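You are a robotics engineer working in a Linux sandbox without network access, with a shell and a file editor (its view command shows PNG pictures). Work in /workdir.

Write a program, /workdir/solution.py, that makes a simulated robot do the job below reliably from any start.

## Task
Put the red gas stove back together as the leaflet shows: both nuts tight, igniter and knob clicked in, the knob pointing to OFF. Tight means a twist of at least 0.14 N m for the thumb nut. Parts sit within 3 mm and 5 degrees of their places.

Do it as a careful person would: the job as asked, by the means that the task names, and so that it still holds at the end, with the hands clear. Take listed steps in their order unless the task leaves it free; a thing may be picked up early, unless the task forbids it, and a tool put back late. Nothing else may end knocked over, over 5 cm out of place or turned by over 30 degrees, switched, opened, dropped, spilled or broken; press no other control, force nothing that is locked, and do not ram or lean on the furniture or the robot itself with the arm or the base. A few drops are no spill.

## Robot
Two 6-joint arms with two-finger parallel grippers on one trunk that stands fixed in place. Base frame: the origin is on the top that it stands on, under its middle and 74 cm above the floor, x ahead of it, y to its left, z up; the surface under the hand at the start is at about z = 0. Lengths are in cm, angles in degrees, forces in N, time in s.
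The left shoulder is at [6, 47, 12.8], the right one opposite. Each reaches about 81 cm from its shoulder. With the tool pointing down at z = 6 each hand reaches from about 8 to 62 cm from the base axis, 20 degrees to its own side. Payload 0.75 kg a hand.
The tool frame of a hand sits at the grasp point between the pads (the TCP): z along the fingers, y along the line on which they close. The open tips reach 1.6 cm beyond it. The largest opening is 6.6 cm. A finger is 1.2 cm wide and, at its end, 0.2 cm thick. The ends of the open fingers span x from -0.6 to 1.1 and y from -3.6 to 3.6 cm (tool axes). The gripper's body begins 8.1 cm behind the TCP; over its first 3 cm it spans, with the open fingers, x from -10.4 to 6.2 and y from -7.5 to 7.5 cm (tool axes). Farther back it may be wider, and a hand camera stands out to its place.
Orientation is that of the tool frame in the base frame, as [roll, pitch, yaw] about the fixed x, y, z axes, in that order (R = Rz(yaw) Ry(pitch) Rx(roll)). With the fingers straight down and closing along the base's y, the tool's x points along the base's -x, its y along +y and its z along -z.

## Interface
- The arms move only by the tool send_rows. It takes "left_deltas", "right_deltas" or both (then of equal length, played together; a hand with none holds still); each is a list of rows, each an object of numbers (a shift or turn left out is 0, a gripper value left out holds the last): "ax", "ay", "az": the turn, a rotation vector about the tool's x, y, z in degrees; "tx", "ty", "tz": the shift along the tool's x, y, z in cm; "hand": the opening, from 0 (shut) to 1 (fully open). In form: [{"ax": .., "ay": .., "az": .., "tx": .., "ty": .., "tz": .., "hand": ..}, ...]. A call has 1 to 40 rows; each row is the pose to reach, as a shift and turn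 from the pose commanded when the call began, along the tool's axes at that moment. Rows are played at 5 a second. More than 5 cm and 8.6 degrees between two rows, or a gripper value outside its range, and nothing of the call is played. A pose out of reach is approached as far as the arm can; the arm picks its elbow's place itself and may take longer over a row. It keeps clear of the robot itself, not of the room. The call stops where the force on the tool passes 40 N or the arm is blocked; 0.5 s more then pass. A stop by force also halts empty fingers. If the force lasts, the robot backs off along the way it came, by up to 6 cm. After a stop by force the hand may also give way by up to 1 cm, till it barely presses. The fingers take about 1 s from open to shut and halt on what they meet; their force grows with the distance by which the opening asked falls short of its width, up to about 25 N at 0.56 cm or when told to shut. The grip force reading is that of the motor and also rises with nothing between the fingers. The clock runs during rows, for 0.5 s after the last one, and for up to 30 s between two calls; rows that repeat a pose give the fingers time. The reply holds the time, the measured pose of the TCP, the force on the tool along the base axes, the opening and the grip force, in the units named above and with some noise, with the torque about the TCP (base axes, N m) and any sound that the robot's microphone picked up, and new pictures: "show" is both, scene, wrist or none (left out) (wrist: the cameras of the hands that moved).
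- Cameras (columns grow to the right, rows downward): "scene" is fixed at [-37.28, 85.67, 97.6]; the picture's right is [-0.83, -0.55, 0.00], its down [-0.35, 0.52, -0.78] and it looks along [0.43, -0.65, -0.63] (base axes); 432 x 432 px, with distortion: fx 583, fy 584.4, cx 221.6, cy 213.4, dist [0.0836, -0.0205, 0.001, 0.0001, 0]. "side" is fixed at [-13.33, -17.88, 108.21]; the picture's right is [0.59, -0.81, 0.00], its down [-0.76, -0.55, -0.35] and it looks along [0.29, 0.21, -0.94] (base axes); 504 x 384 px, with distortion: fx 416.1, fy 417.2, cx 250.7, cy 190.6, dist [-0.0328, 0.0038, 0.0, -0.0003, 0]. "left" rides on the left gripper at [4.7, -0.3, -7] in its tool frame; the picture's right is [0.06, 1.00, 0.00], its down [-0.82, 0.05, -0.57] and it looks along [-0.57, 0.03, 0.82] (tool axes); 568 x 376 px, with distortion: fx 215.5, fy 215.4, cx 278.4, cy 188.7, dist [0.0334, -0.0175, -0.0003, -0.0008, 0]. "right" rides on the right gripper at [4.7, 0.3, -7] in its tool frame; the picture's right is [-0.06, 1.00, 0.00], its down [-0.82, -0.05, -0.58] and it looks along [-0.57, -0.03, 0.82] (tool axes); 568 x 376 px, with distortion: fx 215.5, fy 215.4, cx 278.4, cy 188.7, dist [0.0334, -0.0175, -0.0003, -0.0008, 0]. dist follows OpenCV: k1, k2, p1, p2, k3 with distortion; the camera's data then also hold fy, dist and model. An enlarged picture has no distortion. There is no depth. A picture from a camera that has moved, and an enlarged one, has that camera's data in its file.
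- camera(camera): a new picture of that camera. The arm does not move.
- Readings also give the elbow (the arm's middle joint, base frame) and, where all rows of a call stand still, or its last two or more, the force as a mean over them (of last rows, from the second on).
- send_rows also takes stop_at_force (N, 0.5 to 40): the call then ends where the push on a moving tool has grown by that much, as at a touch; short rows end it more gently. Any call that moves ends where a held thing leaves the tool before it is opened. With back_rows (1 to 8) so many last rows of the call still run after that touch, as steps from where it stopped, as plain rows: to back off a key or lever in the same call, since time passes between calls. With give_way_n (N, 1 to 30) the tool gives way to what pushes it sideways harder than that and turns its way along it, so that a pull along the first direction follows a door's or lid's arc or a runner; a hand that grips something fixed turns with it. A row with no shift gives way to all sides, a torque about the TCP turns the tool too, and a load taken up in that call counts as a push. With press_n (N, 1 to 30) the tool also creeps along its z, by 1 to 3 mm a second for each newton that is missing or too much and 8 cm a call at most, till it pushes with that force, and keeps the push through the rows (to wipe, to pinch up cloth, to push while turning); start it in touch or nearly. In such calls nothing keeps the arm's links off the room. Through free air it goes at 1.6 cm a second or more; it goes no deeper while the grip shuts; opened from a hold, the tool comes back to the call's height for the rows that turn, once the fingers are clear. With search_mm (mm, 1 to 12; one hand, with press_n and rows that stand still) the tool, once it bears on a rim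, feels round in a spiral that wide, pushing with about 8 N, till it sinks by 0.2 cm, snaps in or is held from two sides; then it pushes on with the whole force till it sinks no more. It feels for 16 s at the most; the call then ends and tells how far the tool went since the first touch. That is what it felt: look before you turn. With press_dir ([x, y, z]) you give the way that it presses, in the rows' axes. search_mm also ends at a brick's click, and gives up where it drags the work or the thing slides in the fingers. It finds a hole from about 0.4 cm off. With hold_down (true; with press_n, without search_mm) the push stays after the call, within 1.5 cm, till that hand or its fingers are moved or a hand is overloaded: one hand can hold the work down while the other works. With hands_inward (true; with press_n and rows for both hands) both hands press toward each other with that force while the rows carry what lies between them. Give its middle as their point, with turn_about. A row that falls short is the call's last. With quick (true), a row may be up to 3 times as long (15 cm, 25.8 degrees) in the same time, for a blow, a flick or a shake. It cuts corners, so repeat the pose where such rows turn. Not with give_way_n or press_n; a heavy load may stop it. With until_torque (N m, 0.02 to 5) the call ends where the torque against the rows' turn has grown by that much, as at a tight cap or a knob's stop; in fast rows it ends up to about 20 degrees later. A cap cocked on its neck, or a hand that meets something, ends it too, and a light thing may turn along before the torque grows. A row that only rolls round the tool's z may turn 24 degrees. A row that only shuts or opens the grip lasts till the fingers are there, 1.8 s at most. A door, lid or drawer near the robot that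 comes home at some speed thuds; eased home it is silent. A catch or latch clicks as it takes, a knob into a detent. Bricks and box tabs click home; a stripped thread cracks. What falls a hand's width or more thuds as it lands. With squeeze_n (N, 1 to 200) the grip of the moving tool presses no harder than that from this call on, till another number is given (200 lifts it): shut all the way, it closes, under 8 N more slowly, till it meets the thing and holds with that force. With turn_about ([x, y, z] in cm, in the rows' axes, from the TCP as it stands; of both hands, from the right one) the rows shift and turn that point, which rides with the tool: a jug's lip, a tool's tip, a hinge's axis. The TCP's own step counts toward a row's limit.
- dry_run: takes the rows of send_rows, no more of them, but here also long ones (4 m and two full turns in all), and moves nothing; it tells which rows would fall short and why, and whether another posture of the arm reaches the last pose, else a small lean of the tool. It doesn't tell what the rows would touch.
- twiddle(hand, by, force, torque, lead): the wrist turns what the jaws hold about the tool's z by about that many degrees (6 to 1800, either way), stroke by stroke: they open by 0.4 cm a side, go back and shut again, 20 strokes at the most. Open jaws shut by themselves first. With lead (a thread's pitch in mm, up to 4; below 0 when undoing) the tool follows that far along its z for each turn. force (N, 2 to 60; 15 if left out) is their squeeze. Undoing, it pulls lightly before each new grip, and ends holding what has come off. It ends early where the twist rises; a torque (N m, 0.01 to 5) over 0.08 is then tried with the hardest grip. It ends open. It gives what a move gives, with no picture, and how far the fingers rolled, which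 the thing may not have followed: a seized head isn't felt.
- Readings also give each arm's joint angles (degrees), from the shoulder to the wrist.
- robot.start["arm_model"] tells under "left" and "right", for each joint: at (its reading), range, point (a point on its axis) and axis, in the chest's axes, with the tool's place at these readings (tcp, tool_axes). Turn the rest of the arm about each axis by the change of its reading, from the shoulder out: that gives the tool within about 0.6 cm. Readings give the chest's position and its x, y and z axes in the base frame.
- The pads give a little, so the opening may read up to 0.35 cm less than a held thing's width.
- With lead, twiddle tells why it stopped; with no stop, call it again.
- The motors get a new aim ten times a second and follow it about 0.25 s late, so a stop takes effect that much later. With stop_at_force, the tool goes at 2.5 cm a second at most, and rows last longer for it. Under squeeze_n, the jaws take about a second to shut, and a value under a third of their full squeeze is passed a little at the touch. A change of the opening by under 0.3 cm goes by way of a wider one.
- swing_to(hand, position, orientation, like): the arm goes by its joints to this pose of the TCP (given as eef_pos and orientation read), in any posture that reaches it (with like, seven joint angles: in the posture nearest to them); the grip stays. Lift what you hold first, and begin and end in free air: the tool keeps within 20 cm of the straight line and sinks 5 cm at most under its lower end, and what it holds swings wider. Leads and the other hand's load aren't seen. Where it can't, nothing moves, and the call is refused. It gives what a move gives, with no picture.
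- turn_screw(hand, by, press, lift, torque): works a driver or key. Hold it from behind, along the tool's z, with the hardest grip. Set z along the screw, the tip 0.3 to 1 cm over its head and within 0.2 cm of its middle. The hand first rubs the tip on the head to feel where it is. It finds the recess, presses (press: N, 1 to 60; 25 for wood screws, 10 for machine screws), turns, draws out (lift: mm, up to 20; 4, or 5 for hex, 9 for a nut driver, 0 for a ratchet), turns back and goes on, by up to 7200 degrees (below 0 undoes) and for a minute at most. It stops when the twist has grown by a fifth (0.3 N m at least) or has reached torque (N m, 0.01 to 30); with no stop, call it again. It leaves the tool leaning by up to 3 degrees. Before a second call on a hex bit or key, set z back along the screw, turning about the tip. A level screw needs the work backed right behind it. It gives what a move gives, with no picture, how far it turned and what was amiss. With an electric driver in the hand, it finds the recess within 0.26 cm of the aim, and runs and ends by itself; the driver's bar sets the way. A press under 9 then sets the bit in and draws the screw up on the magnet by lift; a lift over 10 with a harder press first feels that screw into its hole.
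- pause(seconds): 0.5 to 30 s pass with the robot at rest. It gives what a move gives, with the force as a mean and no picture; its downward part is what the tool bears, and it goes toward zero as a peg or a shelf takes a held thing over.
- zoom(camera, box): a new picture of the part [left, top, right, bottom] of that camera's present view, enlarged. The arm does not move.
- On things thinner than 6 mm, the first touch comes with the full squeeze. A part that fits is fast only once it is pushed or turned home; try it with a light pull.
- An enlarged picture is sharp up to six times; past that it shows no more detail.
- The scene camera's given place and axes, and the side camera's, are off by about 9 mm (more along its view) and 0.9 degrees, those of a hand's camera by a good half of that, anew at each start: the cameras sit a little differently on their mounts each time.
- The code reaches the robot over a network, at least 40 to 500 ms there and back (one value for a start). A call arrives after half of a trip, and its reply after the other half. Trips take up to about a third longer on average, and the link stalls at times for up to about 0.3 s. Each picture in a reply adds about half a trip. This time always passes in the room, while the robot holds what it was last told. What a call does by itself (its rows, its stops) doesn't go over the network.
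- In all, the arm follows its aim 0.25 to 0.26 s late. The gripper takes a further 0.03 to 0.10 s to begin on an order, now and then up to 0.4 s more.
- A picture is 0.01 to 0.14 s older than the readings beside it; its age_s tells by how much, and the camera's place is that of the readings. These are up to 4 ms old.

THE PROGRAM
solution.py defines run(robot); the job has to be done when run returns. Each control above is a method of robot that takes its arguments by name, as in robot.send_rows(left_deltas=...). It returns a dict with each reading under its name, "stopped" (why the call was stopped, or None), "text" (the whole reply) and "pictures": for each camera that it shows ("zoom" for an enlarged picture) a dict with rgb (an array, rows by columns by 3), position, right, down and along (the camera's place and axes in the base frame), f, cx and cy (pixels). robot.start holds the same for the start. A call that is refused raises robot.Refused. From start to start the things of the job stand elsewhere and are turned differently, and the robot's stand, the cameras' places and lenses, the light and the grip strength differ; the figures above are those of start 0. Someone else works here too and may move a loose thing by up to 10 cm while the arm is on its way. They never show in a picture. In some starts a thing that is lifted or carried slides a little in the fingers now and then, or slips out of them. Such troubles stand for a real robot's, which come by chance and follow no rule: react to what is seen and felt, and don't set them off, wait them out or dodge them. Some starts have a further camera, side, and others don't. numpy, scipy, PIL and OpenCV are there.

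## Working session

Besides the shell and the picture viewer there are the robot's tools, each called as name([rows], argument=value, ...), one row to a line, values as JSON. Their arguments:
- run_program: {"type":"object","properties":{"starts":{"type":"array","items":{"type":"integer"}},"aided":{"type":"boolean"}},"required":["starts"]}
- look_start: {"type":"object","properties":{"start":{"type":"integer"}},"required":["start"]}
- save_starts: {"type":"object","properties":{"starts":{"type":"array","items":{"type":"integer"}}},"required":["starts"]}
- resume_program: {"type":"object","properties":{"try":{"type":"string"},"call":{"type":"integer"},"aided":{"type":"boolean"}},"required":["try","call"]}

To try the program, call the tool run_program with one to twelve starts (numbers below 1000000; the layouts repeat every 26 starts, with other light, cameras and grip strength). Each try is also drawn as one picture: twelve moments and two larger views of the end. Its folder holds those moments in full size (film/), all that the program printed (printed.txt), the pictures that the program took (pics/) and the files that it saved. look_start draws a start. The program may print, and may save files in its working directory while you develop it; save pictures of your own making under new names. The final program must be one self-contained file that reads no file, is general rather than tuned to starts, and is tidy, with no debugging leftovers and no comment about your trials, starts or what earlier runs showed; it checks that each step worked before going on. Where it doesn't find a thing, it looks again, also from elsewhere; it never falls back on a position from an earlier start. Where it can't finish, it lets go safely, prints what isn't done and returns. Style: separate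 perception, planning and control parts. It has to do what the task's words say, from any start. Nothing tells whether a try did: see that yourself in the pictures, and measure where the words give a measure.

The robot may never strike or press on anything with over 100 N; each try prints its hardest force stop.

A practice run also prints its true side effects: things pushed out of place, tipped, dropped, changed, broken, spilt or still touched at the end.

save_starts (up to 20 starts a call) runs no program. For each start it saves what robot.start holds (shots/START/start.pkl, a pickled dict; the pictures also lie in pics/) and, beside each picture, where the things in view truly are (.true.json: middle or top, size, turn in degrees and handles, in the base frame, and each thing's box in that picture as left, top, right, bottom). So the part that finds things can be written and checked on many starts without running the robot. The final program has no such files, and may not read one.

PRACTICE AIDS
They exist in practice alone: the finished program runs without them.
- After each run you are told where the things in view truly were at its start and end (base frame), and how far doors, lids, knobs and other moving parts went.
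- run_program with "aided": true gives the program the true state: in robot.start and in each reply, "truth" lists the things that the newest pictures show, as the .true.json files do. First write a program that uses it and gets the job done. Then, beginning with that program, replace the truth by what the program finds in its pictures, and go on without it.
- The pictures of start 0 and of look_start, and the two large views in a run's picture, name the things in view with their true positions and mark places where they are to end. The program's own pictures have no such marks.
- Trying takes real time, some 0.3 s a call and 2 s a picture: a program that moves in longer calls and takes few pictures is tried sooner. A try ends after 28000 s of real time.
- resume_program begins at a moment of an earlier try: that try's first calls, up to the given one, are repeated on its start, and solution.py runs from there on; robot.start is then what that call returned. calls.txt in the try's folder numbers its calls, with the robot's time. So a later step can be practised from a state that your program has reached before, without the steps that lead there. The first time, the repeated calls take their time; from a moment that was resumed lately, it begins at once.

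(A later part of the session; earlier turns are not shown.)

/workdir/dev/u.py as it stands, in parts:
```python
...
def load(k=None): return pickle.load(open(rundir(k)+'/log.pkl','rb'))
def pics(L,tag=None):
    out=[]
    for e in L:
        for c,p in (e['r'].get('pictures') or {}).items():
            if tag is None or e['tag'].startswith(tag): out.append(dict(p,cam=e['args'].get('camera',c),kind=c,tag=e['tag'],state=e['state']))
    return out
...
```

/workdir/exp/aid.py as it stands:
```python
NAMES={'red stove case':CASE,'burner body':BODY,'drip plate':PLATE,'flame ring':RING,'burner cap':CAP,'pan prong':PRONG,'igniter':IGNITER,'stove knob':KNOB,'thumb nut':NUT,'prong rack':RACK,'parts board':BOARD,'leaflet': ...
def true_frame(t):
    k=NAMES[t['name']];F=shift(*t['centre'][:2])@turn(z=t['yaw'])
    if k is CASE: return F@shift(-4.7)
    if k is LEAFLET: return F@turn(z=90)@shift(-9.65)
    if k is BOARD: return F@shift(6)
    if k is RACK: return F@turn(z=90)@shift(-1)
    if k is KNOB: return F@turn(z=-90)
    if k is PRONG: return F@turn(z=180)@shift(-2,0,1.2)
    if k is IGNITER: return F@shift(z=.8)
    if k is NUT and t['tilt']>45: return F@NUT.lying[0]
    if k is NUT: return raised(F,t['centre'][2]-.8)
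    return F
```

run_program(starts=[224,235,236,237,238,239,240,241,242,243,244,245], aided=true)

```text
start 224: the program did not end by itself; ended at 149 s after 36 calls; force stops 0; side effects: none; picture: runs/027_start224/film.png
truly, at the start (base frame, cm): red stove case middle [34.9, 11.2, 4.3], turned -86.0 degrees; burner body middle [18.9, 36.0, 2.4], turned 179.0 degrees; drip plate middle [41.7, 38.9, 1.0], turned -90.0 degrees; flame ring middle [43.0, 56.3, 0.9], turned -110.0 degrees; burner cap middle [9.5, -4.7, 0.8], turned 156.0 degrees; pan prong middle [43.2, -16.8, 3.4], turned -177.0 degrees; pan prong middle [43.3, -20.8, 3.4], turned -177.0 degrees; pan prong middle [43.5, -24.8, 3.4], turned -177.0 degrees; pan prong middle [43.7, -28.8, 3.4], turned -177.0 degrees; igniter middle [20.1, -23.5, 3.6], turned -110.0 degrees; stove knob middle [12.1, 4.8, 1.4], turned -96.0 degrees; thumb nut middle [48.8, -7.8, 0.8], turned -80.0 degrees; thumb nut middle [60.6, -16.5, 0.8], turned 80.0 degrees; parts board middle [22.2, -17.9, 1.0], turned -110.0 degrees; prong rack middle [42.4, -22.8, 1.2], turned -87.0 degrees; leaflet middle [62.9, 10.0, 13.3], turned -90.0 degrees
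truly, at the end (base frame, cm): red stove case middle [34.9, 11.2, 4.3], turned -86.0 degrees; burner body middle [18.9, 36.0, 2.4], turned 179.0 degrees; drip plate middle [41.7, 38.9, 1.0], turned -90.0 degrees; flame ring middle [43.0, 56.3, 0.9], turned -110.0 degrees; burner cap middle [9.5, -4.7, 0.8], turned 156.0 degrees; pan prong middle [43.2, -16.8, 3.4], turned -177.0 degrees; pan prong middle [43.3, -20.8, 3.4], turned -177.0 degrees; pan prong middle [43.5, -24.8, 3.4], turned -177.0 degrees; pan prong middle [43.7, -28.8, 3.4], turned -177.0 degrees; igniter middle [20.1, -23.5, 3.6], turned -110.0 degrees; stove knob middle [12.1, 4.8, 1.4], turned -96.0 degrees; thumb nut middle [48.8, -7.8, 0.8], turned -80.0 degrees; thumb nut middle [60.6, -16.5, 0.8], turned 80.0 degrees; prong rack middle [42.4, -22.8, 1.2], turned -87.0 degrees; parts board middle [22.2, -17.9, 1.0], turned -110.0 degrees

start 235: the program ran to its end; ended at 2827 s after 467 calls; force stops 0; side effects: none; picture: runs/027_start235/film.png
truly, at the start (base frame, cm): red stove case middle [28.8, -10.8, 4.3], turned 85.0 degrees; burner body middle [9.3, 9.2, 2.4], turned -3.0 degrees; drip plate middle [36.4, 23.0, 1.0], turned 106.0 degrees; flame ring middle [10.4, 25.4, 0.9], turned 143.0 degrees; burner cap middle [23.3, -46.8, 0.8], turned -157.0 degrees; pan prong middle [43.2, -32.2, 3.4], turned 174.0 degrees; pan prong middle [42.8, -36.2, 3.4], turned 174.0 degrees; pan prong middle [42.3, -40.1, 3.4], turned 174.0 degrees; pan prong middle [41.9, -44.1, 3.4], turned 174.0 degrees; igniter middle [32.0, -48.1, 3.6], turned -92.0 degrees; stove knob middle [19.4, -56.5, 1.4], turned -155.0 degrees; thumb nut middle [49.4, -21.2, 0.8],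 turned 175.0 degrees; thumb nut middle [51.8, -36.9, 0.8], turned -47.0 degrees; parts board middle [32.3, -42.1, 1.0], turned -92.0 degrees; prong rack middle [41.6, -38.0, 1.2], turned -96.0 degrees
truly, at the end (base frame, cm): red stove case middle [29.1, -10.4, 4.3], turned 86.0 degrees; burner body middle [28.8, -15.0, 5.0], turned 86.0 degrees; drip plate middle [28.8, -14.9, 7.0], turned 86.0 degrees; flame ring middle [28.7, -14.9, 7.6], turned -113.0 degrees; burner cap middle [28.7, -14.9, 8.6], turned -97.0 degrees; pan prong middle [22.6, -20.1, 8.5], turned -139.0 degrees; pan prong middle [34.0, -20.9, 8.5], turned -50.0 degrees; pan prong middle [23.5, -8.8, 8.5], turned 131.0 degrees; pan prong middle [34.8, -9.7, 8.5], turned 40.0 degrees; igniter middle [29.0, -11.1, 5.7], turned -35.0 degrees; stove knob middle [37.0, -0.8, 8.0], turned 85.0 degrees; thumb nut middle [22.9, -14.6, 3.7], turned -52.0 degrees; thumb nut middle [34.5, -15.5, 3.7], turned -179.0 degrees; parts board middle [32.3, -42.1, 1.0], turned -92.0 degrees; prong rack middle [41.6, -38.1, 1.2], turned -96.0 degrees
The stove is put together.

start 236: the program ran to its end; ended at 3653 s after 608 calls; force stops 0; side effects: none; picture: runs/027_start236/film.png
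truly, at the start (base frame, cm): red stove case middle [36.8, -1.6, 4.3], turned -78.0 degrees; burner body middle [10.4, 27.4, 2.4], turned -77.0 degrees; drip plate middle [40.5, 36.2, 1.0], turned -5.0 degrees; flame ring middle [20.1, 46.1, 0.9], turned 134.0 degrees; burner cap middle [15.2, -5.6, 0.8], turned 80.0 degrees; pan prong middle [42.0, -28.7, 3.4], turned -163.0 degrees; pan prong middle [43.2, -32.5, 3.4], turned -163.0 degrees; pan prong middle [44.4, -36.4, 3.4], turned -163.0 degrees; pan prong middle [45.6, -40.2, 3.4], turned -163.0 degrees; igniter middle [27.2, -34.9, 3.6], turned -96.0 degrees; stove knob middle [12.6, -34.0, 1.4], turned 49.0 degrees; thumb nut middle [11.2, -22.0, 0.8], turned 152.0 degrees; thumb nut middle [17.0, -17.2, 0.8], turned -149.0 degrees; prong rack middle [42.9, -34.8, 1.2], turned -73.0 degrees; parts board middle [27.8, -28.9, 1.0], turned -96.0 degrees; leaflet middle [62.9, 0.0, 13.3], turned -90.0 degrees
truly, at the end (base frame, cm): red stove case middle [36.2, -1.6, 4.3], turned -75.0 degrees; burner body middle [34.9, 2.9, 5.0], turned -75.0 degrees; drip plate middle [34.8, 3.0, 7.0], turned -75.0 degrees; flame ring middle [34.8, 2.9, 7.6], turned 28.0 degrees; burner cap middle [34.8, 2.9, 8.6], turned 94.0 degrees; pan prong middle [30.8, -4.0, 8.5], turned -120.0 degrees; pan prong middle [41.8, -1.0, 8.5], turned -30.0 degrees; pan prong middle [27.9, 7.0, 8.5], turned 150.0 degrees; pan prong middle [38.8, 9.9, 8.5], turned 60.0 degrees; igniter middle [36.0, -1.0, 5.7], turned -61.0 degrees; stove knob middle [31.8, -13.3, 8.0], turned -75.0 degrees; thumb nut middle [29.3, 1.4, 3.7], turned -60.0 degrees; thumb nut middle [40.6, 4.4, 3.7], turned 85.0 degrees; prong rack middle [42.9,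 -34.9, 1.2], turned -72.0 degrees; parts board middle [27.8, -28.9, 1.0], turned -96.0 degrees
Trying again: the nut has come off its stud.
Trying again: the nut has come off its stud.
The stove is put together.

start 237: the program ran to its end; ended at 2917 s after 469 calls; force stops 0; side effects: none; picture: runs/027_start237/film.png
truly, at the start (base frame, cm): red stove case middle [35.2, 2.0, 4.3], turned 81.0 degrees; burner body middle [3.6, 15.1, 2.4], turned 172.0 degrees; drip plate middle [36.6, 34.6, 1.0], turned -148.0 degrees; flame ring middle [7.1, 30.1, 0.9], turned 61.0 degrees; burner cap middle [15.0, -20.9, 0.8], turned 176.0 degrees; pan prong middle [43.9, -29.7, 3.4], turned 164.0 degrees; pan prong middle [42.8, -33.6, 3.4], turned 164.0 degrees; pan prong middle [41.8, -37.4, 3.4], turned 164.0 degrees; pan prong middle [40.7, -41.3, 3.4], turned 164.0 degrees; igniter middle [30.4, -38.4, 3.6], turned -70.0 degrees; stove knob middle [17.6, -36.0, 1.4], turned -82.0 degrees; thumb nut middle [25.4, -20.7, 0.8], turned -166.0 degrees; thumb nut middle [34.9, -19.8, 0.8], turned -92.0 degrees; prong rack middle [41.3, -35.2, 1.2], turned -106.0 degrees; parts board middle [28.3, -32.8, 1.0], turned -70.0 degrees; leaflet middle [60.5, -3.9, 13.3], turned -89.0 degrees
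truly, at the end (base frame, cm): red stove case middle [35.3, 1.9, 4.3], turned 81.0 degrees; burner body middle [34.6, -2.8, 5.0], turned -99.0 degrees; drip plate middle [34.4, -2.6, 7.0], turned 171.0 degrees; flame ring middle [34.6, -2.7, 7.6], turned -143.0 degrees; burner cap middle [34.5, -2.7, 8.6], turned 153.0 degrees; pan prong middle [28.0, -7.3, 8.5], turned -144.0 degrees; pan prong middle [39.2, -9.1, 8.5], turned -54.0 degrees; pan prong middle [29.7, 3.9, 8.5], turned 126.0 degrees; pan prong middle [40.9, 2.1, 8.5], turned 37.0 degrees; igniter middle [35.2, 1.2, 5.7], turned -24.0 degrees; stove knob middle [44.0, 10.8, 8.0], turned 81.0 degrees; thumb nut middle [28.8, -1.8, 3.7], turned -27.0 degrees; thumb nut middle [40.3, -3.6, 3.7], turned 72.0 degrees; parts board middle [28.3, -32.8, 1.0], turned -70.0 degrees; prong rack middle [41.6, -35.1, 1.2], turned -106.0 degrees
The stove is put together.

start 238: the program ran to its end; ended at 3904 s after 718 calls; force stops 0; side effects: none; picture: runs/027_start238/film.png
truly, at the start (base frame, cm): red stove case middle [36.7, 8.6, 4.3], turned -86.0 degrees; burner body middle [21.4, 35.1, 2.4], turned -70.0 degrees; drip plate middle [43.0, 39.9, 1.0], turned 160.0 degrees; flame ring middle [24.8, 55.0, 0.9], turned -73.0 degrees; burner cap middle [17.8, -14.5, 0.8], turned -92.0 degrees; pan prong middle [43.6, -16.5, 3.4], turned 179.0 degrees; pan prong middle [43.6, -20.5, 3.4], turned 179.0 degrees; pan prong middle [43.6, -24.5, 3.4], turned 179.0 degrees; pan prong middle [43.5, -28.5, 3.4], turned 179.0 degrees; igniter middle [27.3, -24.7, 3.6], turned -103.0 degrees; stove knob middle [15.6, -27.6, 1.4], turned 158.0 degrees; thumb nut middle [30.6,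 -30.2, 0.8], turned -154.0 degrees; thumb nut middle [20.8, 0.1, 0.8], turned -165.0 degrees; parts board middle [28.6, -18.8, 1.0], turned -103.0 degrees; prong rack middle [42.6, -22.5, 1.2], turned -91.0 degrees; leaflet middle [61.9, 4.3, 13.3], turned -90.0 degrees
truly, at the end (base frame, cm): red stove case middle [37.2, 8.6, 4.3], turned -87.0 degrees; burner body middle [36.8, 13.3, 5.0], turned -87.0 degrees; drip plate middle [36.8, 13.4, 7.0], turned 93.0 degrees; flame ring middle [36.9, 13.2, 7.6], turned -146.0 degrees; burner cap middle [37.0, 13.2, 8.6], turned -56.0 degrees; pan prong middle [31.4, 7.4, 8.5], turned -132.0 degrees; pan prong middle [42.8, 8.0, 8.5], turned -42.0 degrees; pan prong middle [30.8, 18.8, 8.5], turned 138.0 degrees; pan prong middle [42.2, 19.3, 8.5], turned 48.0 degrees; igniter middle [37.1, 9.3, 5.7], turned -102.0 degrees; stove knob middle [30.5, -1.9, 8.0], turned -87.0 degrees; thumb nut middle [31.1, 12.9, 3.7], turned -163.0 degrees; thumb nut middle [42.7, 13.6, 3.7], turned 121.0 degrees; prong rack middle [42.6, -22.4, 1.2], turned -91.0 degrees; parts board middle [28.6, -18.8, 1.0], turned -103.0 degrees
Trying again: the pan prong does not go into its place.
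The stove is put together.

start 239: the program ran to its end; ended at 3211 s after 591 calls; force stops 0; side effects: none; picture: runs/027_start239/film.png
truly, at the start (base frame, cm): red stove case middle [22.6, 13.0, 4.3], turned -91.0 degrees; burner body middle [-7.5, 18.4, 2.4], turned 170.0 degrees; drip plate middle [38.9, 44.2, 1.0], turned -93.0 degrees; flame ring middle [4.4, 32.6, 0.9], turned -63.0 degrees; burner cap middle [13.1, -27.8, 0.8], turned 6.0 degrees; pan prong middle [41.8, -15.3, 3.4], turned 170.0 degrees; pan prong middle [41.1, -19.2, 3.4], turned 170.0 degrees; pan prong middle [40.4, -23.2, 3.4], turned 170.0 degrees; pan prong middle [39.6, -27.1, 3.4], turned 170.0 degrees; igniter middle [20.5, -24.1, 3.6], turned -90.0 degrees; stove knob middle [20.3, -34.5, 1.4], turned -136.0 degrees; thumb nut middle [31.0, -7.2, 0.8], turned -17.0 degrees; thumb nut middle [14.8, -8.1, 0.8], turned -165.0 degrees; prong rack middle [39.7, -21.0, 1.2], turned -100.0 degrees; leaflet middle [52.9, 10.0, 13.3], turned -90.0 degrees; parts board middle [20.6, -18.1, 1.0], turned -90.0 degrees
truly, at the end (base frame, cm): red stove case middle [23.0, 12.7, 4.3], turned -92.0 degrees; burner body middle [23.3, 17.4, 5.0], turned -92.0 degrees; drip plate middle [23.3, 17.3, 7.0], turned 177.0 degrees; flame ring middle [23.2, 17.4, 7.6], turned 42.0 degrees; burner cap middle [23.2, 17.4, 8.6], turned 138.0 degrees; pan prong middle [17.4, 11.9, 8.5], turned -138.0 degrees; pan prong middle [28.7, 11.3, 8.5], turned -48.0 degrees; pan prong middle [17.9, 23.1, 8.5], turned 132.0 degrees; pan prong middle [29.2, 22.7, 8.5], turned 43.0 degrees; igniter middle [23.1, 13.4, 5.7], turned -77.0 degrees; stove knob middle [15.4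, 2.9, 8.0], turned -93.0 degrees; thumb nut middle [17.5, 17.6, 3.7], turned 140.0 degrees; thumb nut middle [29.0, 17.1, 3.7], turned 129.0 degrees; prong rack middle [39.7, -20.9, 1.2], turned -101.0 degrees; parts board middle [20.7, -18.2, 1.0], turned -90.0 degrees
Trying again: the burner cap does not sit right.
The stove is put together.

start 240: the program ran to its end; ended at 3630 s after 563 calls; force stops 0; side effects: none; picture: runs/027_start240/film.png
truly, at the start (base frame, cm): red stove case middle [37.6, -3.0, 4.3], turned 99.0 degrees; burner body middle [25.7, 23.9, 2.4], turned 166.0 degrees; drip plate middle [45.9, 31.4, 1.0], turned 16.0 degrees; flame ring middle [15.7, 10.3, 0.9], turned 70.0 degrees; burner cap middle [14.8, 0.2, 0.8], turned -101.0 degrees; pan prong middle [42.0, -25.3, 3.4], turned -173.0 degrees; pan prong middle [42.5, -29.2, 3.4], turned -173.0 degrees; pan prong middle [43.0, -33.2, 3.4], turned -173.0 degrees; pan prong middle [43.4, -37.2, 3.4], turned -173.0 degrees; igniter middle [24.3, -41.5, 3.6], turned -110.0 degrees; stove knob middle [28.7, -49.6, 1.4], turned 120.0 degrees; thumb nut middle [14.0, -20.5, 0.8], turned -127.0 degrees; thumb nut middle [19.5, -18.3, 0.8], turned 109.0 degrees; parts board middle [26.4, -35.9, 1.0], turned -110.0 degrees; prong rack middle [41.7, -31.3, 1.2], turned -83.0 degrees; leaflet middle [62.9, -5.0, 13.3], turned -90.0 degrees
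truly, at the end (base frame, cm): red stove case middle [37.3, -2.7, 4.3], turned 97.0 degrees; burner body middle [38.0, -7.4, 5.0], turned 97.0 degrees; drip plate middle [37.8, -7.4, 7.0], turned 97.0 degrees; flame ring middle [38.1, -7.3, 7.6], turned 48.0 degrees; burner cap middle [38.1, -7.3, 8.6], turned -123.0 degrees; pan prong middle [32.9, -13.7, 8.5], turned -128.0 degrees; pan prong middle [31.6, -2.5, 8.4], turned 143.0 degrees; pan prong middle [44.2, -12.4, 8.5], turned -38.0 degrees; pan prong middle [42.8, -1.1, 8.5], turned 52.0 degrees; igniter middle [37.4, -3.4, 5.7], turned -69.0 degrees; stove knob middle [43.2, 8.3, 8.0], turned 98.0 degrees; thumb nut middle [43.7, -6.6, 3.7], turned 17.0 degrees; thumb nut middle [32.2, -8.1, 3.7], turned -86.0 degrees; parts board middle [26.4, -35.9, 1.0], turned -110.0 degrees; prong rack middle [41.9, -31.3, 1.2], turned -83.0 degrees
The stove is put together.

start 241: the program ran to its end; ended at 3161 s after 481 calls; force stops 0; side effects: none; picture: runs/027_start241/film.png
truly, at the start (base frame, cm): red stove case middle [30.0, -2.8, 4.3], turned 91.0 degrees; burner body middle [11.2, 8.9, 2.4], turned 174.0 degrees; drip plate middle [31.1, 26.5, 1.0], turned -83.0 degrees; flame ring middle [35.9, 46.6, 0.9], turned -171.0 degrees; burner cap middle [-0.1, -15.4, 0.8], turned 175.0 degrees; pan prong middle [43.9, -23.8, 3.4], turned 173.0 degrees; pan prong middle [43.4, -27.8, 3.4], turned 173.0 degrees; pan prong middle [42.9, -31.8, 3.4], turned 173.0 degrees; pan prong middle [42.5, -35.7, 3.4], turned 173.0 degrees; igniter middle [26.4, -35.5, 3.6], turned -120.0 degrees; stove knob middle [38.9, -45.1, 1.4], turned -82.0 degrees; thumb nut middle [10.3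, -14.9, 0.8], turned -50.0 degrees; thumb nut middle [18.9, -36.7, 0.8], turned -119.0 degrees; leaflet middle [57.1, 5.7, 13.3], turned -90.0 degrees; parts board middle [29.3, -30.3, 1.0], turned -120.0 degrees; prong rack middle [42.2, -29.7, 1.2], turned -97.0 degrees
truly, at the end (base frame, cm): red stove case middle [29.9, -2.4, 4.3], turned 90.0 degrees; burner body middle [30.0, -7.1, 5.0], turned 90.0 degrees; drip plate middle [30.0, -7.2, 7.0], turned -90.0 degrees; flame ring middle [30.1, -7.1, 7.6], turned 129.0 degrees; burner cap middle [30.1, -7.2, 8.6], turned 100.0 degrees; pan prong middle [24.3, -12.9, 8.5], turned -135.0 degrees; pan prong middle [35.6, -12.9, 8.5], turned -45.0 degrees; pan prong middle [24.3, -1.6, 8.5], turned 135.0 degrees; pan prong middle [35.7, -1.6, 8.5], turned 45.0 degrees; igniter middle [29.9, -3.1, 5.7], turned -87.0 degrees; stove knob middle [37.1, 7.7, 8.0], turned 90.0 degrees; thumb nut middle [24.1, -7.1, 3.7], turned 72.0 degrees; thumb nut middle [35.7, -7.1, 3.7], turned 94.0 degrees; parts board middle [29.3, -30.3, 1.0], turned -120.0 degrees; prong rack middle [42.0, -29.8, 1.2], turned -98.0 degrees
The stove is put together.

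start 242: the program ran to its end; ended at 1557 s after 162 calls; force stops 0; side effects: none; picture: runs/027_start242/film.png
truly, at the start (base frame, cm): red stove case middle [33.0, 0.2, 4.3], turned -90.0 degrees; burner body middle [15.5, 29.5, 2.4], turned 28.0 degrees; drip plate middle [38.9, 30.2, 1.0], turned -6.0 degrees; flame ring middle [14.8, 3.3, 0.9], turned -76.0 degrees; burner cap middle [10.6, -10.0, 0.8], turned 152.0 degrees; pan prong middle [44.1, -19.5, 3.4], turned 177.0 degrees; pan prong middle [43.9, -23.5, 3.4], turned 177.0 degrees; pan prong middle [43.8, -27.5, 3.4], turned 177.0 degrees; pan prong middle [43.6, -31.5, 3.4], turned 177.0 degrees; igniter middle [30.8, -32.4, 3.6], turned -106.0 degrees; stove knob middle [13.9, -20.9, 1.4], turned -149.0 degrees; thumb nut middle [48.1, -6.2, 0.8], turned 138.0 degrees; thumb nut middle [19.9, -43.4, 0.8], turned -5.0 degrees; parts board middle [32.5, -26.7, 1.0], turned -106.0 degrees; prong rack middle [42.9, -25.5, 1.2], turned -93.0 degrees
truly, at the end (base frame, cm): red stove case middle [33.0, 0.2, 4.3], turned -90.0 degrees; burner body middle [17.1, 26.6, 2.4], turned 32.0 degrees; drip plate middle [38.9, 30.2, 1.0], turned -6.0 degrees; flame ring middle [14.8, 3.3, 0.9], turned -76.0 degrees; burner cap middle [10.6, -10.0, 0.8], turned 152.0 degrees; pan prong middle [44.1, -19.5, 3.4], turned 177.0 degrees; pan prong middle [43.9, -23.5, 3.4], turned 177.0 degrees; pan prong middle [43.8, -27.5, 3.4], turned 177.0 degrees; pan prong middle [43.6, -31.5, 3.4], turned 177.0 degrees; igniter middle [30.8, -32.4, 3.6], turned -106.0 degrees; stove knob middle [13.9, -20.9, 1.4], turned -149.0 degrees; thumb nut middle [48.1, -6.2, 0.8], turned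 138.0 degrees; thumb nut middle [19.9, -43.4, 0.8], turned -5.0 degrees; parts board middle [32.5, -26.7, 1.0], turned -106.0 degrees; prong rack middle [42.9, -25.5, 1.2], turned -93.0 degrees
WRONG board
Trying again: no way to move the igniter.
Trying again: no way to move the igniter.
Trying again: no way to move the igniter.
Trying again: no way to move the igniter.
Trying again: no way to move the igniter.
Trying again: no way to move the igniter.
Giving up: the igniter could not be fitted. Not fitted: igniter, burner body, first nut, second nut, drip plate, flame ring, burner cap, first prong, second prong, third prong, fourth prong, knob.

start 243: the program ran to its end; ended at 2425 s after 406 calls; force stops 0; side effects: none; picture: runs/027_start243/film.png
truly, at the start (base frame, cm): red stove case middle [27.6, 7.8, 4.3], turned 18.0 degrees; burner body middle [0.5, 19.6, 2.4], turned 65.0 degrees; drip plate middle [40.6, 43.0, 1.0], turned 61.0 degrees; flame ring middle [20.5, 42.6, 0.9], turned -101.0 degrees; burner cap middle [9.0, -22.5, 0.8], turned -166.0 degrees; pan prong middle [38.1, -14.1, 3.4], turned -166.0 degrees; pan prong middle [39.1, -17.9, 3.4], turned -166.0 degrees; pan prong middle [40.0, -21.8, 3.4], turned -166.0 degrees; pan prong middle [41.0, -25.7, 3.4], turned -166.0 degrees; igniter middle [24.6, -26.6, 3.6], turned -94.0 degrees; stove knob middle [29.5, -43.3, 1.4], turned 118.0 degrees; thumb nut middle [37.9, -35.9, 0.8], turned -108.0 degrees; thumb nut middle [15.4, -14.7, 0.8], turned -69.0 degrees; prong rack middle [38.6, -20.1, 1.2], turned -76.0 degrees; parts board middle [24.9, -20.6, 1.0], turned -94.0 degrees; leaflet middle [57.9, 5.0, 13.3], turned -90.0 degrees
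truly, at the end (base frame, cm): red stove case middle [27.4, 7.8, 4.3], turned 17.0 degrees; burner body middle [22.9, 6.4, 5.0], turned 17.0 degrees; drip plate middle [23.0, 6.4, 7.0], turned 17.0 degrees; flame ring middle [22.9, 6.3, 7.6], turned -126.0 degrees; burner cap middle [22.9, 6.3, 8.6], turned 179.0 degrees; pan prong middle [38.1, -14.1, 3.4], turned -166.0 degrees; pan prong middle [39.1, -17.9, 3.4], turned -166.0 degrees; pan prong middle [40.0, -21.8, 3.4], turned -166.0 degrees; pan prong middle [41.0, -25.7, 3.4], turned -166.0 degrees; igniter middle [26.7, 7.6, 5.7], turned -88.0 degrees; stove knob middle [29.5, -43.3, 1.4], turned 118.0 degrees; thumb nut middle [21.2, 12.0, 3.7], turned -168.0 degrees; thumb nut middle [24.6, 0.9, 3.7], turned 171.0 degrees; parts board middle [24.9, -20.6, 1.0], turned -94.0 degrees; prong rack middle [38.6, -20.1, 1.2], turned -76.0 degrees
WRONG rack
Trying again: stopped in row 4 (right hand): the held thing left the tool.
Giving up: the burner cap is nowhere to be seen. Not fitted: burner cap, first prong, second prong, third prong, fourth prong, knob.

start 244: the program ran to its end; ended at 3251 s after 577 calls; force stops 0; side effects: none; picture: runs/027_start244/film.png
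truly, at the start (base frame, cm): red stove case middle [21.9, 8.4, 4.3], turned -179.0 degrees; burner body middle [17.7, 61.6, 2.4], turned -174.0 degrees; drip plate middle [24.9, 34.5, 1.0], turned -23.0 degrees; flame ring middle [4.5, 27.2, 0.9], turned -32.0 degrees; burner cap middle [9.6, -12.3, 0.8], turned -160.0 degrees; pan prong middle [31.9, -7.5, 3.4], turned -177.0 degrees; pan prong middle [32.1, -11.5, 3.4], turned -177.0 degrees; pan prong middle [32.4, -15.4, 3.4], turned -177.0 degrees; pan prong middle [32.6, -19.4, 3.4], turned -177.0 degrees; igniter middle [17.8, -28.4, 3.6], turned -96.0 degrees; stove knob middle [32.9, -26.4, 1.4], turned 129.0 degrees; thumb nut middle [16.6, -8.2, 0.8], turned 52.0 degrees; thumb nut middle [20.7, -37.8, 0.8], turned 134.0 degrees; parts board middle [18.4, -22.4, 1.0], turned -96.0 degrees; prong rack middle [31.3, -13.5, 1.2], turned -87.0 degrees
truly, at the end (base frame, cm): red stove case middle [22.6, 7.7, 4.3], turned 179.0 degrees; burner body middle [27.4, 7.5, 5.0], turned 179.0 degrees; drip plate middle [27.5, 7.5, 7.0], turned -91.0 degrees; flame ring middle [27.4, 7.5, 7.6], turned -4.0 degrees; burner cap middle [27.3, 7.5, 8.6], turned -132.0 degrees; pan prong middle [21.7, 1.9, 8.5], turned -137.0 degrees; pan prong middle [33.0, 1.7, 8.5], turned -46.0 degrees; pan prong middle [21.9, 13.2, 8.5], turned 134.0 degrees; pan prong middle [33.3, 13.0, 8.5], turned 44.0 degrees; igniter middle [23.3, 7.7, 5.7], turned -76.0 degrees; stove knob middle [12.7, 15.1, 8.0], turned 179.0 degrees; thumb nut middle [27.5, 13.4, 3.7], turned -106.0 degrees; thumb nut middle [27.2, 1.8, 3.7], turned 39.0 degrees; parts board middle [18.4, -22.5, 1.0], turned -96.0 degrees
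Trying again: the thumb nut does not sit right.
Trying again: the hand does not get to the thumb nut.
Trying again: no way to move the thumb nut.
The stove is put together.

start 245: the program ran to its end; ended at 278 s after 66 calls; force stops 0; side effects: none; picture: runs/027_start245/film.png
truly, at the start (base frame, cm): red stove case middle [27.2, -7.2, 4.3], turned 3.0 degrees; burner body middle [16.4, 14.4, 2.4], turned -136.0 degrees; drip plate middle [42.6, 27.4, 1.0], turned -2.0 degrees; flame ring middle [12.1, 31.1, 0.9], turned 80.0 degrees; burner cap middle [33.6, -25.5, 0.8], turned -67.0 degrees; pan prong middle [43.6, -30.8, 3.4], turned -172.0 degrees; pan prong middle [44.1, -34.7, 3.4], turned -172.0 degrees; pan prong middle [44.7, -38.7, 3.4], turned -172.0 degrees; pan prong middle [45.2, -42.7, 3.4], turned -172.0 degrees; igniter middle [20.9, -35.7, 3.6], turned -98.0 degrees; stove knob middle [30.8, -41.3, 1.4], turned 178.0 degrees; thumb nut middle [26.5, -28.1, 1.0], turned -93.0 degrees; thumb nut middle [36.1, -50.8, 0.8], turned 110.0 degrees; parts board middle [21.8, -29.8, 1.0], turned -98.0 degrees; prong rack middle [43.4, -36.8, 1.2], turned -82.0 degrees; leaflet middle [60.4, -10.7, 13.3], turned -94.0 degrees
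truly, at the end (base frame, cm): red stove case middle [27.2, -7.2, 4.3], turned 3.0 degrees; burner body middle [16.4, 14.4, 2.4], turned -136.0 degrees; drip plate middle [42.6, 27.4, 1.0], turned -2.0 degrees; flame ring middle [12.1, 31.1, 0.9], turned 80.0 degrees; burner cap middle [33.6, -25.5, 0.8], turned -67.0 degrees; pan prong middle [43.6, -30.8, 3.4], turned -172.0 degrees; pan prong middle [44.1, -34.7, 3.4], turned -172.0 degrees; pan prong middle [44.7, -38.7, 3.4], turned -172.0 degrees; pan prong middle [45.2, -42.7, 3.4], turned -172.0 degrees; igniter middle [20.9, -35.7, 3.6], turned -98.0 degrees; stove knob middle [30.8, -41.3, 1.4], turned 178.0 degrees; thumb nut middle [26.5, -28.1, 1.0], turned -93.0 degrees; thumb nut middle [36.1, -50.8, 0.8], turned 110.0 degrees; parts board middle [21.8, -29.8, 1.0], turned -98.0 degrees; prong rack middle [43.4, -36.8, 1.2], turned -82.0 degrees
Giving up: no free way for the right arm. Not fitted: igniter, burner body, first nut, second nut, drip plate, flame ring, burner cap, first prong, second prong, third prong, fourth prong, knob.
```

```bash
cd /workdir; cat runs/027_start224/printed.txt | tail -5; ls runs/027_start224 | head -30; tail -8 runs/027_start224/dev.txt | cut -c1-200; tail -4 runs/027_start224/calls.txt | cut -c1-200; echo; cut -c1-220 runs/027_start245/dev.txt | head -60
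```

```text
calls.txt
dev.txt
film
film.png
pics
printed.txt
solution.py
  21    78   rivals rack 16 0.51(41,-23,0.0,y3,t0) 0.30(42,-23,0.0,y-177,t0) 0.01(20,-19,0.0,y159,t0)
  21    78   rivals board 16 0.57(19,-24,0.0,y-111,t0) 0.26(18,-27,0.0,y-111,t0) 0.25(23,-12,0.0,y69,t0)
  21    78   rivals body 16 0.55(18,36,0.0,y178,t0) 0.16(18,36,0.0,y93,t0) 0.10(18,40,0.0,y9,t0)
  21    78   rivals ring 16 0.72(42,56,0.0,y0,t0) 0.21(41,57,0.0,y-0,t0) 0.02(38,54,0.0,y-0,t0)
  21    78   rivals cap 16 0.53(8,-5,0.0,y0,t0) 0.17(10,-5,0.0,y-0,t0) 0.17(9,-3,0.0,y0,t0)
  21    78   rivals knob 16 0.00(-6,38,0.0,y0,t0)
  22    78 hunt knob
  28   126   rivals knob 6 0.28(11,5,0.0,y176,t0) 0.24(11,5,0.0,y3,t0) 0.19(11,5,0.0,y122,t0)
33 142.5 s send_rows
34 144.7 s send_rows
35 147.0 s send_rows
36 149.3 s send_rows

  10    24   rivals stove 8 0.06(24,-4,0.0,y-177,t0) 0.06(20,-7,0.0,y88,t0) 0.04(20,-3,0.0,y-8,t0)
  10    24   rivals leaflet 8 0.46(52,-11,0.0,y-5,t0) 0.31(50,-6,0.0,y-8,t0) 0.15(56,7,0.0,y-24,t0)
  12    41   spot 0.63 [1.24 3.75 -0.35|-0.1 2.5 -0.9]
  13    46   spot 0.81 [0.13 -0.01 -0.30|0.1 1.9 0.0]
  14    52   spot 0.65 [-0.22 0.05 -0.21|0.2 2.9 -0.0]
  15    56   spot 0.57 [0.65 -0.03 -0.02|-0.2 2.5 -0.6]
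  15    56   calibrate left off [-0.  -0.4  0.1 -2.1  1.1 -0.7] [21.43 -7.92 -0.02|-0.0 -0.0 -177.6]
  18    70   spot 0.84 [3.48 1.48 0.21|-5.6 4.4 177.5]
  19    87   spot 0.85 [0.16 -0.09 0.17|2.8 3.2 -0.1]
  20    92   spot 0.89 [-0.14 0.12 0.24|3.3 3.6 -0.0]
  21    96   spot 0.74 [0.99 -0.56 0.62|2.8 3.6 -1.1]
  21    96   calibrate right off [-0.  -0.3  0.6 -4.3  1.1 -0.5] [22.97 -8.15 0.00|0.0 -0.0 1.2]
  21    96   rivals leaflet 16 0.14(48,-18,0.0,y1,t0) 0.12(69,-13,0.0,y-1,t0) 0.06(67,-2,0.0,y-27,t0)
  21    96   rivals plate 16 0.05(-8,13,0.0,y-1,t0) 0.05(3,32,0.0,y82,t0) 0.03(2,32,0.0,y42,t0)
  22    96 hunt plate
  30   137   !! right None right hand out of reach, approached as far as the arm can: row 3 (row 3: joint 1 at its end (1 is at the shoulder); short by 3.7 cm and 6.0 degrees) w 6.61 at [-14.5  40.5  23.9]
  30   137   rivals plate 6 0.07(21,-32,0.0,y62,t0) 0.02(8,20,0.0,y71,t0) 0.02(21,-32,0.0,y20,t0)
  39   176   !! left None left hand out of reach, approached as far as the arm can: row 3 (row 3: joint 1 at its end (1 is at the shoulder); short by 3.8 cm and 7.0 degrees) w 6.61 at [-30.6 -54.8  24. ]
  39   176   rivals plate 12 0.73(-12,13,0.0,y-2,t0) 0.10(0,7,0.0,y43,t0) 0.05(-1,20,0.0,y12,t0)
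  39   176   rivals rack 16 0.00(-6,-29,0.0,y100,t0) 0.00(-5,-28,0.0,y-90,t0)
  40   176 hunt rack
  49   211   !! right None right hand out of reach, approached as far as the arm can: row 3 (row 3: joint 1 at its end (1 is at the shoulder); short by 3.8 cm and 6.0 degrees) w 6.61 at [-14.5  40.5  23.9]
  49   211   rivals rack 6 0.24(-7,-29,0.0,y96,t0) 0.08(-5,-27,0.0,y-83,t0) 0.04(-3,-29,0.0,y97,t0)
  58   246   !! left None left hand out of reach, approached as far as the arm can: row 3 (row 3: joint 1 at its end (1 is at the shoulder); short by 3.7 cm and 6.0 degrees) w 6.61 at [-30.6 -54.9  24. ]
  58   246   rivals rack 12 0.09(-7,-29,0.0,y96,t0) 0.03(-10,-28,0.0,y-83,t0) 0.01(-8,-29,0.0,y137,t0)
  64   270   !! right None right hand out of reach, approached as far as the arm can: row 5 (row 5: joint 5 at its end (1 is at the shoulder); short by 2.0 cm and 5.0 degrees) w 6.61 at [-2.  11.3 41.7]
  64   270 TROUBLE Trouble no free way for the right arm 
```

```bash
cd /workdir && cut -c1-240 runs/027_start242/dev.txt | head -70
```

```text
  10    25   rivals stove 8 0.17(32,3,0.0,y-92,t0) 0.04(26,4,0.0,y-54,t0) 0.04(33,4,0.0,y169,t0)
  10    25   rivals leaflet 8 0.38(53,-2,0.0,y-1,t0) 0.30(55,8,0.0,y-5,t0) 0.26(54,-10,0.0,y2,t0)
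  12    41   spot 0.86 [-1.27 0.43 -0.06|-1.1 -0.5 0.5]
  13    45   spot 0.89 [0.08 -0.06 -0.09|-1.5 -0.9 0.1]
  14    51   spot 0.83 [0.00 0.21 -0.01|-0.4 -0.9 0.1]
  15    55   spot 0.73 [-0.22 0.31 0.03|-0.3 -0.2 0.8]
  15    55   calibrate left off [-0.  -0.2  0.4  1.4  0.1 -1.7] [33.16 5.19 -0.03|-0.0 0.0 -89.5]
  18    66   spot 0.85 [-2.26 0.96 -0.21|-0.3 0.5 -0.1]
  19    70   spot 0.86 [-0.01 0.08 -0.15|-0.1 0.6 -0.0]
  20    76   spot 0.88 [-0.02 -0.08 -0.16|-0.5 1.0 -0.0]
  21    80   spot 0.74 [0.28 0.28 0.07|-1.1 0.6 -0.4]
  21    80   calibrate right off [-0.  -0.3  0.1 -0.8  0.7 -1.1] [33.04 4.82 0.01|-0.0 0.0 -90.9]
  21    80   rivals leaflet 16 0.78(54,0,0.0,y-0,t0) 0.51(54,-9,0.0,y-1,t0) 0.46(54,11,0.0,y-0,t0)
  21    80   rivals plate 16 0.76(39,30,0.0,y84,t0) 0.17(39,31,0.0,y42,t0) 0.09(40,44,0.0,y1,t0)
  21    80   rivals rack 16 0.31(42,-26,0.0,y-2,t0) 0.21(44,-26,0.0,y179,t0) 0.02(32,-26,0.0,y163,t0)
  21    80   rivals board 16 0.32(34,-21,0.0,y74,t0) 0.27(32,-32,0.0,y-102,t0) 0.11(30,-34,0.0,y-106,t0)
  21    80   rivals body 16 0.59(16,30,0.0,y27,t0) 0.18(14,33,0.0,y31,t0) 0.08(16,30,0.0,y176,t0)
  21    80   rivals ring 16 0.86(15,3,0.0,y0,t0) 0.02(18,-44,0.0,y-0,t0) 0.01(23,-44,0.0,y-0,t0)
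  21    80   rivals cap 16 0.51(11,-10,0.0,y0,t0) 0.22(11,-9,0.0,y0,t0) 0.14(12,-9,0.0,y-0,t0)
  21    80   rivals knob 16 0.39(14,-21,0.0,y121,t0) 0.23(14,-21,0.0,y-70,t0) 0.21(14,-21,0.0,y-178,t0)
  21    80   rivals nut 16 0.65(21,-43,0.0,y0,t0) 0.32(49,-7,0.0,y-0,t0) 0.00(40,-20,1.1,y0,t0)
  21    80   rivals nut 16 0.32(49,-7,0.0,y-0,t0) 0.00(40,-20,1.1,y0,t0)
  21    80 stove [-0.10 0.10 -0.01|-0.0 -0.0 -0.2] leaflet 0.5/0 plate 0.1/-0 rack 0.3/-1 board 12.3/-180!! body 0.1/0 ring 0.0/-0 cap 0.1/-0 knob 0.1/-0 nut 0.7/0 nut 0.7/-0
  21    80 reach_for igniter right lean 0 cost 0.3 to stove
  22    84   fit 1 board  0.35/142 [0.17 -0.25 0.02|-0.0 -0.0 0.1] z 0.02
  23    84 look_round igniter
  25   114   fit 2 board  0.43/135 [0.44 -0.32 0.06|-0.0 0.0 -1.0] z 0.06
  25   114   fit 4 igniter x2 0.14/118 [-0.55 0.86 0.18|6.7 -6.0 -0.0] z 0.98
  25   114   rivals igniter 2 0.18(28,-33,1.2,y9,t90) 0.16(29,-30,1.2,y-50,t90) 0.14(34,-34,1.2,y151,t90)
  27   156   fit 5 board  0.57/156 [-0.31 0.07 -0.08|0.0 -0.0 1.2] z -0.02
  27   156   fit 7 igniter x2 0.16/119 [0.00 -0.80 0.95|3.7 -5.8 -0.0] z 1.75
  27   156   rivals igniter 4 0.16(29,-32,1.1,y-23,t90) 0.11(35,-31,1.1,y-156,t90) 0.10(35,-34,1.1,y158,t90)
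  28   156 hunt igniter
  34   218   rivals igniter 6 0.31(19,23,0.9,y144,t90) 0.22(58,63,0.6,y175,t90) 0.21(15,24,0.9,y0,t90)
  34   218   reach_for False
  34   218 TROUBLE Trouble no way to move the igniter 
  34   218 empty_hand igniter TRUE [37.3 -2.2  3.6] foot 0.8 yaw -16 tilt 0 (mine [-19.3 -16.    0.9] y95 t90)
  36   254   empty_hand False
  37   254 look_round igniter
  39   306   rivals igniter 2 0.20(15,26,0.9,y-30,t90) 0.12(20,24,0.9,y167,t90) 0.12(32,26,0.8,y87,t90)
  41   356   rivals igniter 4 0.26(19,22,0.9,y133,t90) 0.25(31,33,0.8,y-101,t90) 0.17(15,26,0.9,y-23,t90)
  42   356 hunt igniter
  50   430   rivals igniter 6 0.31(16,23,0.9,y25,t90) 0.30(20,23,0.9,y155,t90) 0.27(25,-63,0.6,y-7,t90)
  50   430 reach_for igniter left lean 50 cost 15.4 to stove
  51   463   fit 8 igniter  0.21/77 [0.79 -1.17 0.02|-0.0 0.0 6.3] z 0.88
  52   463 look_round igniter
  54   488   rivals igniter 2 0.33(21,19,0.6,y127,t90) 0.23(19,20,0.6,y25,t90) 0.22(28,25,0.8,y6,t90)
  54   488   reach_for False
  54   488 TROUBLE Trouble no way to move the igniter 
  54   488 empty_hand igniter TRUE [37.3 -2.2  3.6] foot 0.8 yaw -16 tilt 0 (mine [-16.1 -13.4   0.6] y95 t90)
  56   523   empty_hand False
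  57   523 look_round igniter
  59   535   rivals igniter 2 0.29(19,19,0.6,y28,t90) 0.22(30,28,0.8,y-19,t90) 0.18(24,22,0.6,y-155,t90)
  61   556   rivals igniter 4 0.27(19,19,0.6,y28,t90) 0.26(23,22,0.6,y-148,t90) 0.22(39,22,0.8,y22,t90)
  62   556 hunt igniter
  68   609   rivals igniter 6 0.25(45,23,0.8,y81,t90) 0.24(25,-63,0.6,y-15,t90) 0.11(17,23,0.9,y38,t90)
  76   658   rivals igniter 12 0.25(45,23,0.8,y81,t90) 0.15(32,-34,1.1,y104,t90) 0.13(31,-29,1.1,y-77,t90)
  82   714   rivals igniter 16 0.23(16,-63,0.6,y-19,t90) 0.17(20,-63,0.6,y-16,t90) 0.15(32,-34,1.1,y104,t90)
  88   765   rivals igniter 20 0.25(19,19,0.6,y30,t90) 0.23(23,22,0.6,y-147,t90) 0.17(22,24,0.6,y-114,t90)
  88   765   rivals igniter 20 0.25(19,19,0.6,y30,t90) 0.23(23,22,0.6,y-147,t90) 0.17(22,24,0.6,y-114,t90)
  88   765 reach_for igniter left lean 26 cost 6.2 to table [ 0. 22.] t90
  91   804   fit 9 igniter  0.35/52 [0.35 0.09 0.01|-0.0 0.0 2.0] z 0.61
  92   804 look_round igniter
  94   823   rivals igniter 2 0.31(40,23,0.8,y-16,t90) 0.18(28,27,0.8,y33,t90) 0.13(22,21,0.6,y155,t90)
  96   860   rivals igniter 4 0.37(12,34,0.9,y-61,t90) 0.19(39,23,0.8,y9,t90) 0.17(23,21,0.6,y160,t90)
  96   860   reach_for False
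  96   860 TROUBLE Trouble no way to move the igniter 
  96   860 empty_hand igniter TRUE [37.3 -2.2  3.6] foot 0.8 yaw -16 tilt 0 (mine [-26.  -19.5   0.9] y95 t90)
  98   895   empty_hand False
  99   895 look_round igniter
```

```bash
cd /workdir && free -m; cat /sys/fs/cgroup/memory.max /sys/fs/cgroup/memory.peak /sys/fs/cgroup/memory.events 2>/dev/null; dmesg 2>/dev/null | tail -5; ls -la --time-style=full-iso runs/027_start224 runs/027_start245 runs/027_start235 | cut -c24-120 | grep -v fit_ ; ps aux --sort=-rss | head -5 | cut -c1-200; df -h /workdir | tail -1; du -sh runs
```

```text
               total        used        free      shared  buff/cache   available
Mem:            3987         441        3197          13         616        3545
Swap:              0           0           0


ent    4096 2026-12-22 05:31:53.424934439 +0000 .
ent    4096 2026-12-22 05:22:39.868911238 +0000 ..
ent     715 1970-01-01 00:00:00.000000000 +0000 calls.txt
ent    1692 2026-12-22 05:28:45.076926544 +0000 dev.txt
ent    4096 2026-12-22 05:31:52.928934418 +0000 film
ent 1158456 1970-01-01 00:00:00.000000000 +0000 film.png
ent    4096 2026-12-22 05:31:44.076934047 +0000 pics
ent       0 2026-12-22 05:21:35.523703687 +0000 printed.txt
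ent  125707 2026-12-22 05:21:34.292865072 +0000 solution.py



ent    12288 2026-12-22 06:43:35.929114766 +0000 .
ent     4096 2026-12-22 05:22:39.868911238 +0000 ..
ent    10056 1970-01-01 00:00:00.000000000 +0000 calls.txt
ent    25750 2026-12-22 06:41:08.205108575 +0000 dev.txt
ent     4096 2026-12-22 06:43:32.309114614 +0000 film
ent  1123352 1970-01-01 00:00:00.000000000 +0000 film.png
ent 96058255 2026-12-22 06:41:21.397109127 +0000 fits.pkl
ent 12597807 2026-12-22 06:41:20.961109109 +0000 log.pkl
ent    16384 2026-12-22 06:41:13.625108802 +0000 pics
ent       27 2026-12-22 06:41:08.209108575 +0000 printed.txt
ent   125707 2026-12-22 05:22:37.900474895 +0000 solution.py



ent     4096 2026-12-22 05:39:26.448953426 +0000 .
ent     4096 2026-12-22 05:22:39.868911238 +0000 ..
ent     1333 1970-01-01 00:00:00.000000000 +0000 calls.txt
ent     2632 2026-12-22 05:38:54.168952073 +0000 dev.txt
ent     4096 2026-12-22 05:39:25.304953378 +0000 film
ent  1145695 1970-01-01 00:00:00.000000000 +0000 film.png
ent        5 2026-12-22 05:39:07.182207460 +0000 fits.pkl
ent 29019073 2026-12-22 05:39:07.176952618 +0000 log.pkl
ent     4096 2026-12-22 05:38:39.288635459 +0000 pics
ent      195 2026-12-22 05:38:54.168952073 +0000 printed.txt
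ent   125707 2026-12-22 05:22:39.900928833 +0000 solution.py
USER       PID %CPU %MEM    VSZ   RSS TTY      STAT START   TIME COMMAND
root         1  0.9  0.3  69580 14740 ?        S<Ll Dec21   8:23 /process_api --firecracker-init --addr 0.0.0.0:2024 --max-ws-buffer-size 32768 --block-local-connections --log-vsock-port 5002 --contro
agent    26010 50.0  0.1   7112  4216 ?        R    07:10   0:00 ps aux --sort=-rss
agent      446  0.0  0.0   6140  3604 ?        Ss   Dec21   0:02 bash /dev/fd/3
/dev/vda        252G   14G   68G  17% /
12G	runs
```

```bash
cd /workdir && cat dev/u.py exp/harness.py | cut -c1-260; cd dev && cat > v9.py <<'EOF'
from lib import *
L=load(sys.argv[1]);P=[p for p in pics(L) if 'rgb' in p and p['kind'] in('left','right')]
P=P[int(sys.argv[2]):int(sys.argv[2])+16]
ims=[cv2.resize(p['rgb'],(426,282)) for p in P]
while len(ims)%4: ims.append(0*ims[0])
cv2.imwrite('../view/a.png',np.vstack([np.hstack(ims[i:i+4]) for i in range(0,len(ims),4)])[:,:,::-1])
EOF
python3 v9.py 027_start245 2
```

```text
import pickle,glob,cv2,numpy as np,os,sys
np.set_printoptions(precision=3,suppress=True,linewidth=200)
def rundir(k=None):
    if isinstance(k,str): return glob.glob("/workdir/runs/*"+k)[0]
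    ds=sorted(glob.glob('/workdir/runs/*'),key=lambda d:int(os.path.basename(d).split('_')[0]))
    return ds[-1] if k is None else [d for d in ds if int(os.path.basename(d).split('_')[0])==k][0]
def load(k=None): return pickle.load(open(rundir(k)+'/log.pkl','rb'))
def pics(L,tag=None):
    out=[]
    for e in L:
        for c,p in (e['r'].get('pictures') or {}).items():
            if tag is None or e['tag'].startswith(tag): out.append(dict(p,cam=e['args'].get('camera',c),kind=c,tag=e['tag'],state=e['state']))
    return out
def mont(ims,cols,name='a',scale=1,labels=None):
    h=max(i.shape[0] for i in ims);w=max(i.shape[1] for i in ims);rows=-(-len(ims)//cols)
    M=np.zeros((rows*h,cols*w,3),np.uint8)
    for k,i in enumerate(ims):
        M[k//cols*h:k//cols*h+i.shape[0],k%cols*w:k%cols*w+i.shape[1]]=i if i.ndim==3 else i[...,None]
        if labels: cv2.putText(M,str(labels[k]),(k%cols*w+3,k//cols*h+14),0,.5,(255,0,255),1)
    if scale!=1: M=cv2.resize(M,None,fx=scale,fy=scale,interpolation=cv2.INTER_AREA if scale<1 else cv2.INTER_CUBIC)
    cv2.imwrite(f'/workdir/view/{name}.png',M[:,:,::-1])
def scatter(sets,size=(300,250),title=''):
    im=np.full((size[1],size[0],3),255,np.uint8);A=np.concatenate([np.array(s).reshape(-1,2) for s in sets]);lo,hi=A.min(0)-1e-3,A.max(0)+1e-3
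    f=lambda p:(int(10+(p[0]-lo[0])/(hi[0]-lo[0])*(size[0]-20)),int(size[1]-10-(p[1]-lo[1])/(hi[1]-lo[1])*(size[1]-35)))
    cv2.line(im,f((lo[0],0)),f((hi[0],0)),(200,200,200));cv2.line(im,f((0,lo[1])),f((0,hi[1])),(200,200,200))
    for s,c in zip(sets,[(255,0,0),(0,160,0),(0,0,255),(200,120,0),(150,0,150),(0,150,150)]):
        for p in np.array(s).reshape(-1,2): cv2.circle(im,f(p),2,c,-1)
    cv2.putText(im,'%s x %.2f..%.2f y %.2f..%.2f'%(title,lo[0],hi[0],lo[1],hi[1]),(3,13),0,.42,(0,0,0));cv2.rectangle(im,(0,0),size,(0,0,0));return im


# ---- development harness ----
import pickle, time, base64, zlib
np.set_printoptions(precision=2, suppress=True, linewidth=200)
class Logged:
    def __init__(s, robot):
        s._r = robot; s.start = robot.start; s.Refused = robot.Refused; s.log = []; s.tag = ''; s.n = 0; s.state = {}
    def __getattr__(s, name):
        def call(**k):
            r = getattr(s._r, name)(**k); s.n += 1
            s.state.update({a: b for a, b in r.items() if a not in ('pictures', 'truth', 'text')})
            s.log.append(dict(name=name, tag=s.tag, args=k, r=r, state=dict(s.state)))
            return r
        return call
    def save(s): pickle.dump(s.log, open('log.pkl', 'wb'))
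def down(p, az=0, tilt=0): return pose(p) @ turn(z=az) @ turn(y=180 - tilt)
def dump(name, fit, scale=1):
    for k, t in enumerate(fit.traces):
        im = t.view.rgb.copy(); uv = t.view.project(apply(fit.frame, t.points)); w = t.match(fit.frame, 1.5)[1]
        for p, q in zip(uv, w): cv2.circle(im, tuple(int(round(c * 16)) for c in p), 12, (0, 255, 0) if q > .15 else (255, 0, 255), -1, cv2.LINE_AA, 4)
        cv2.imwrite(f'fit_{name}_{k}.png', im[:, :, ::-1])
```

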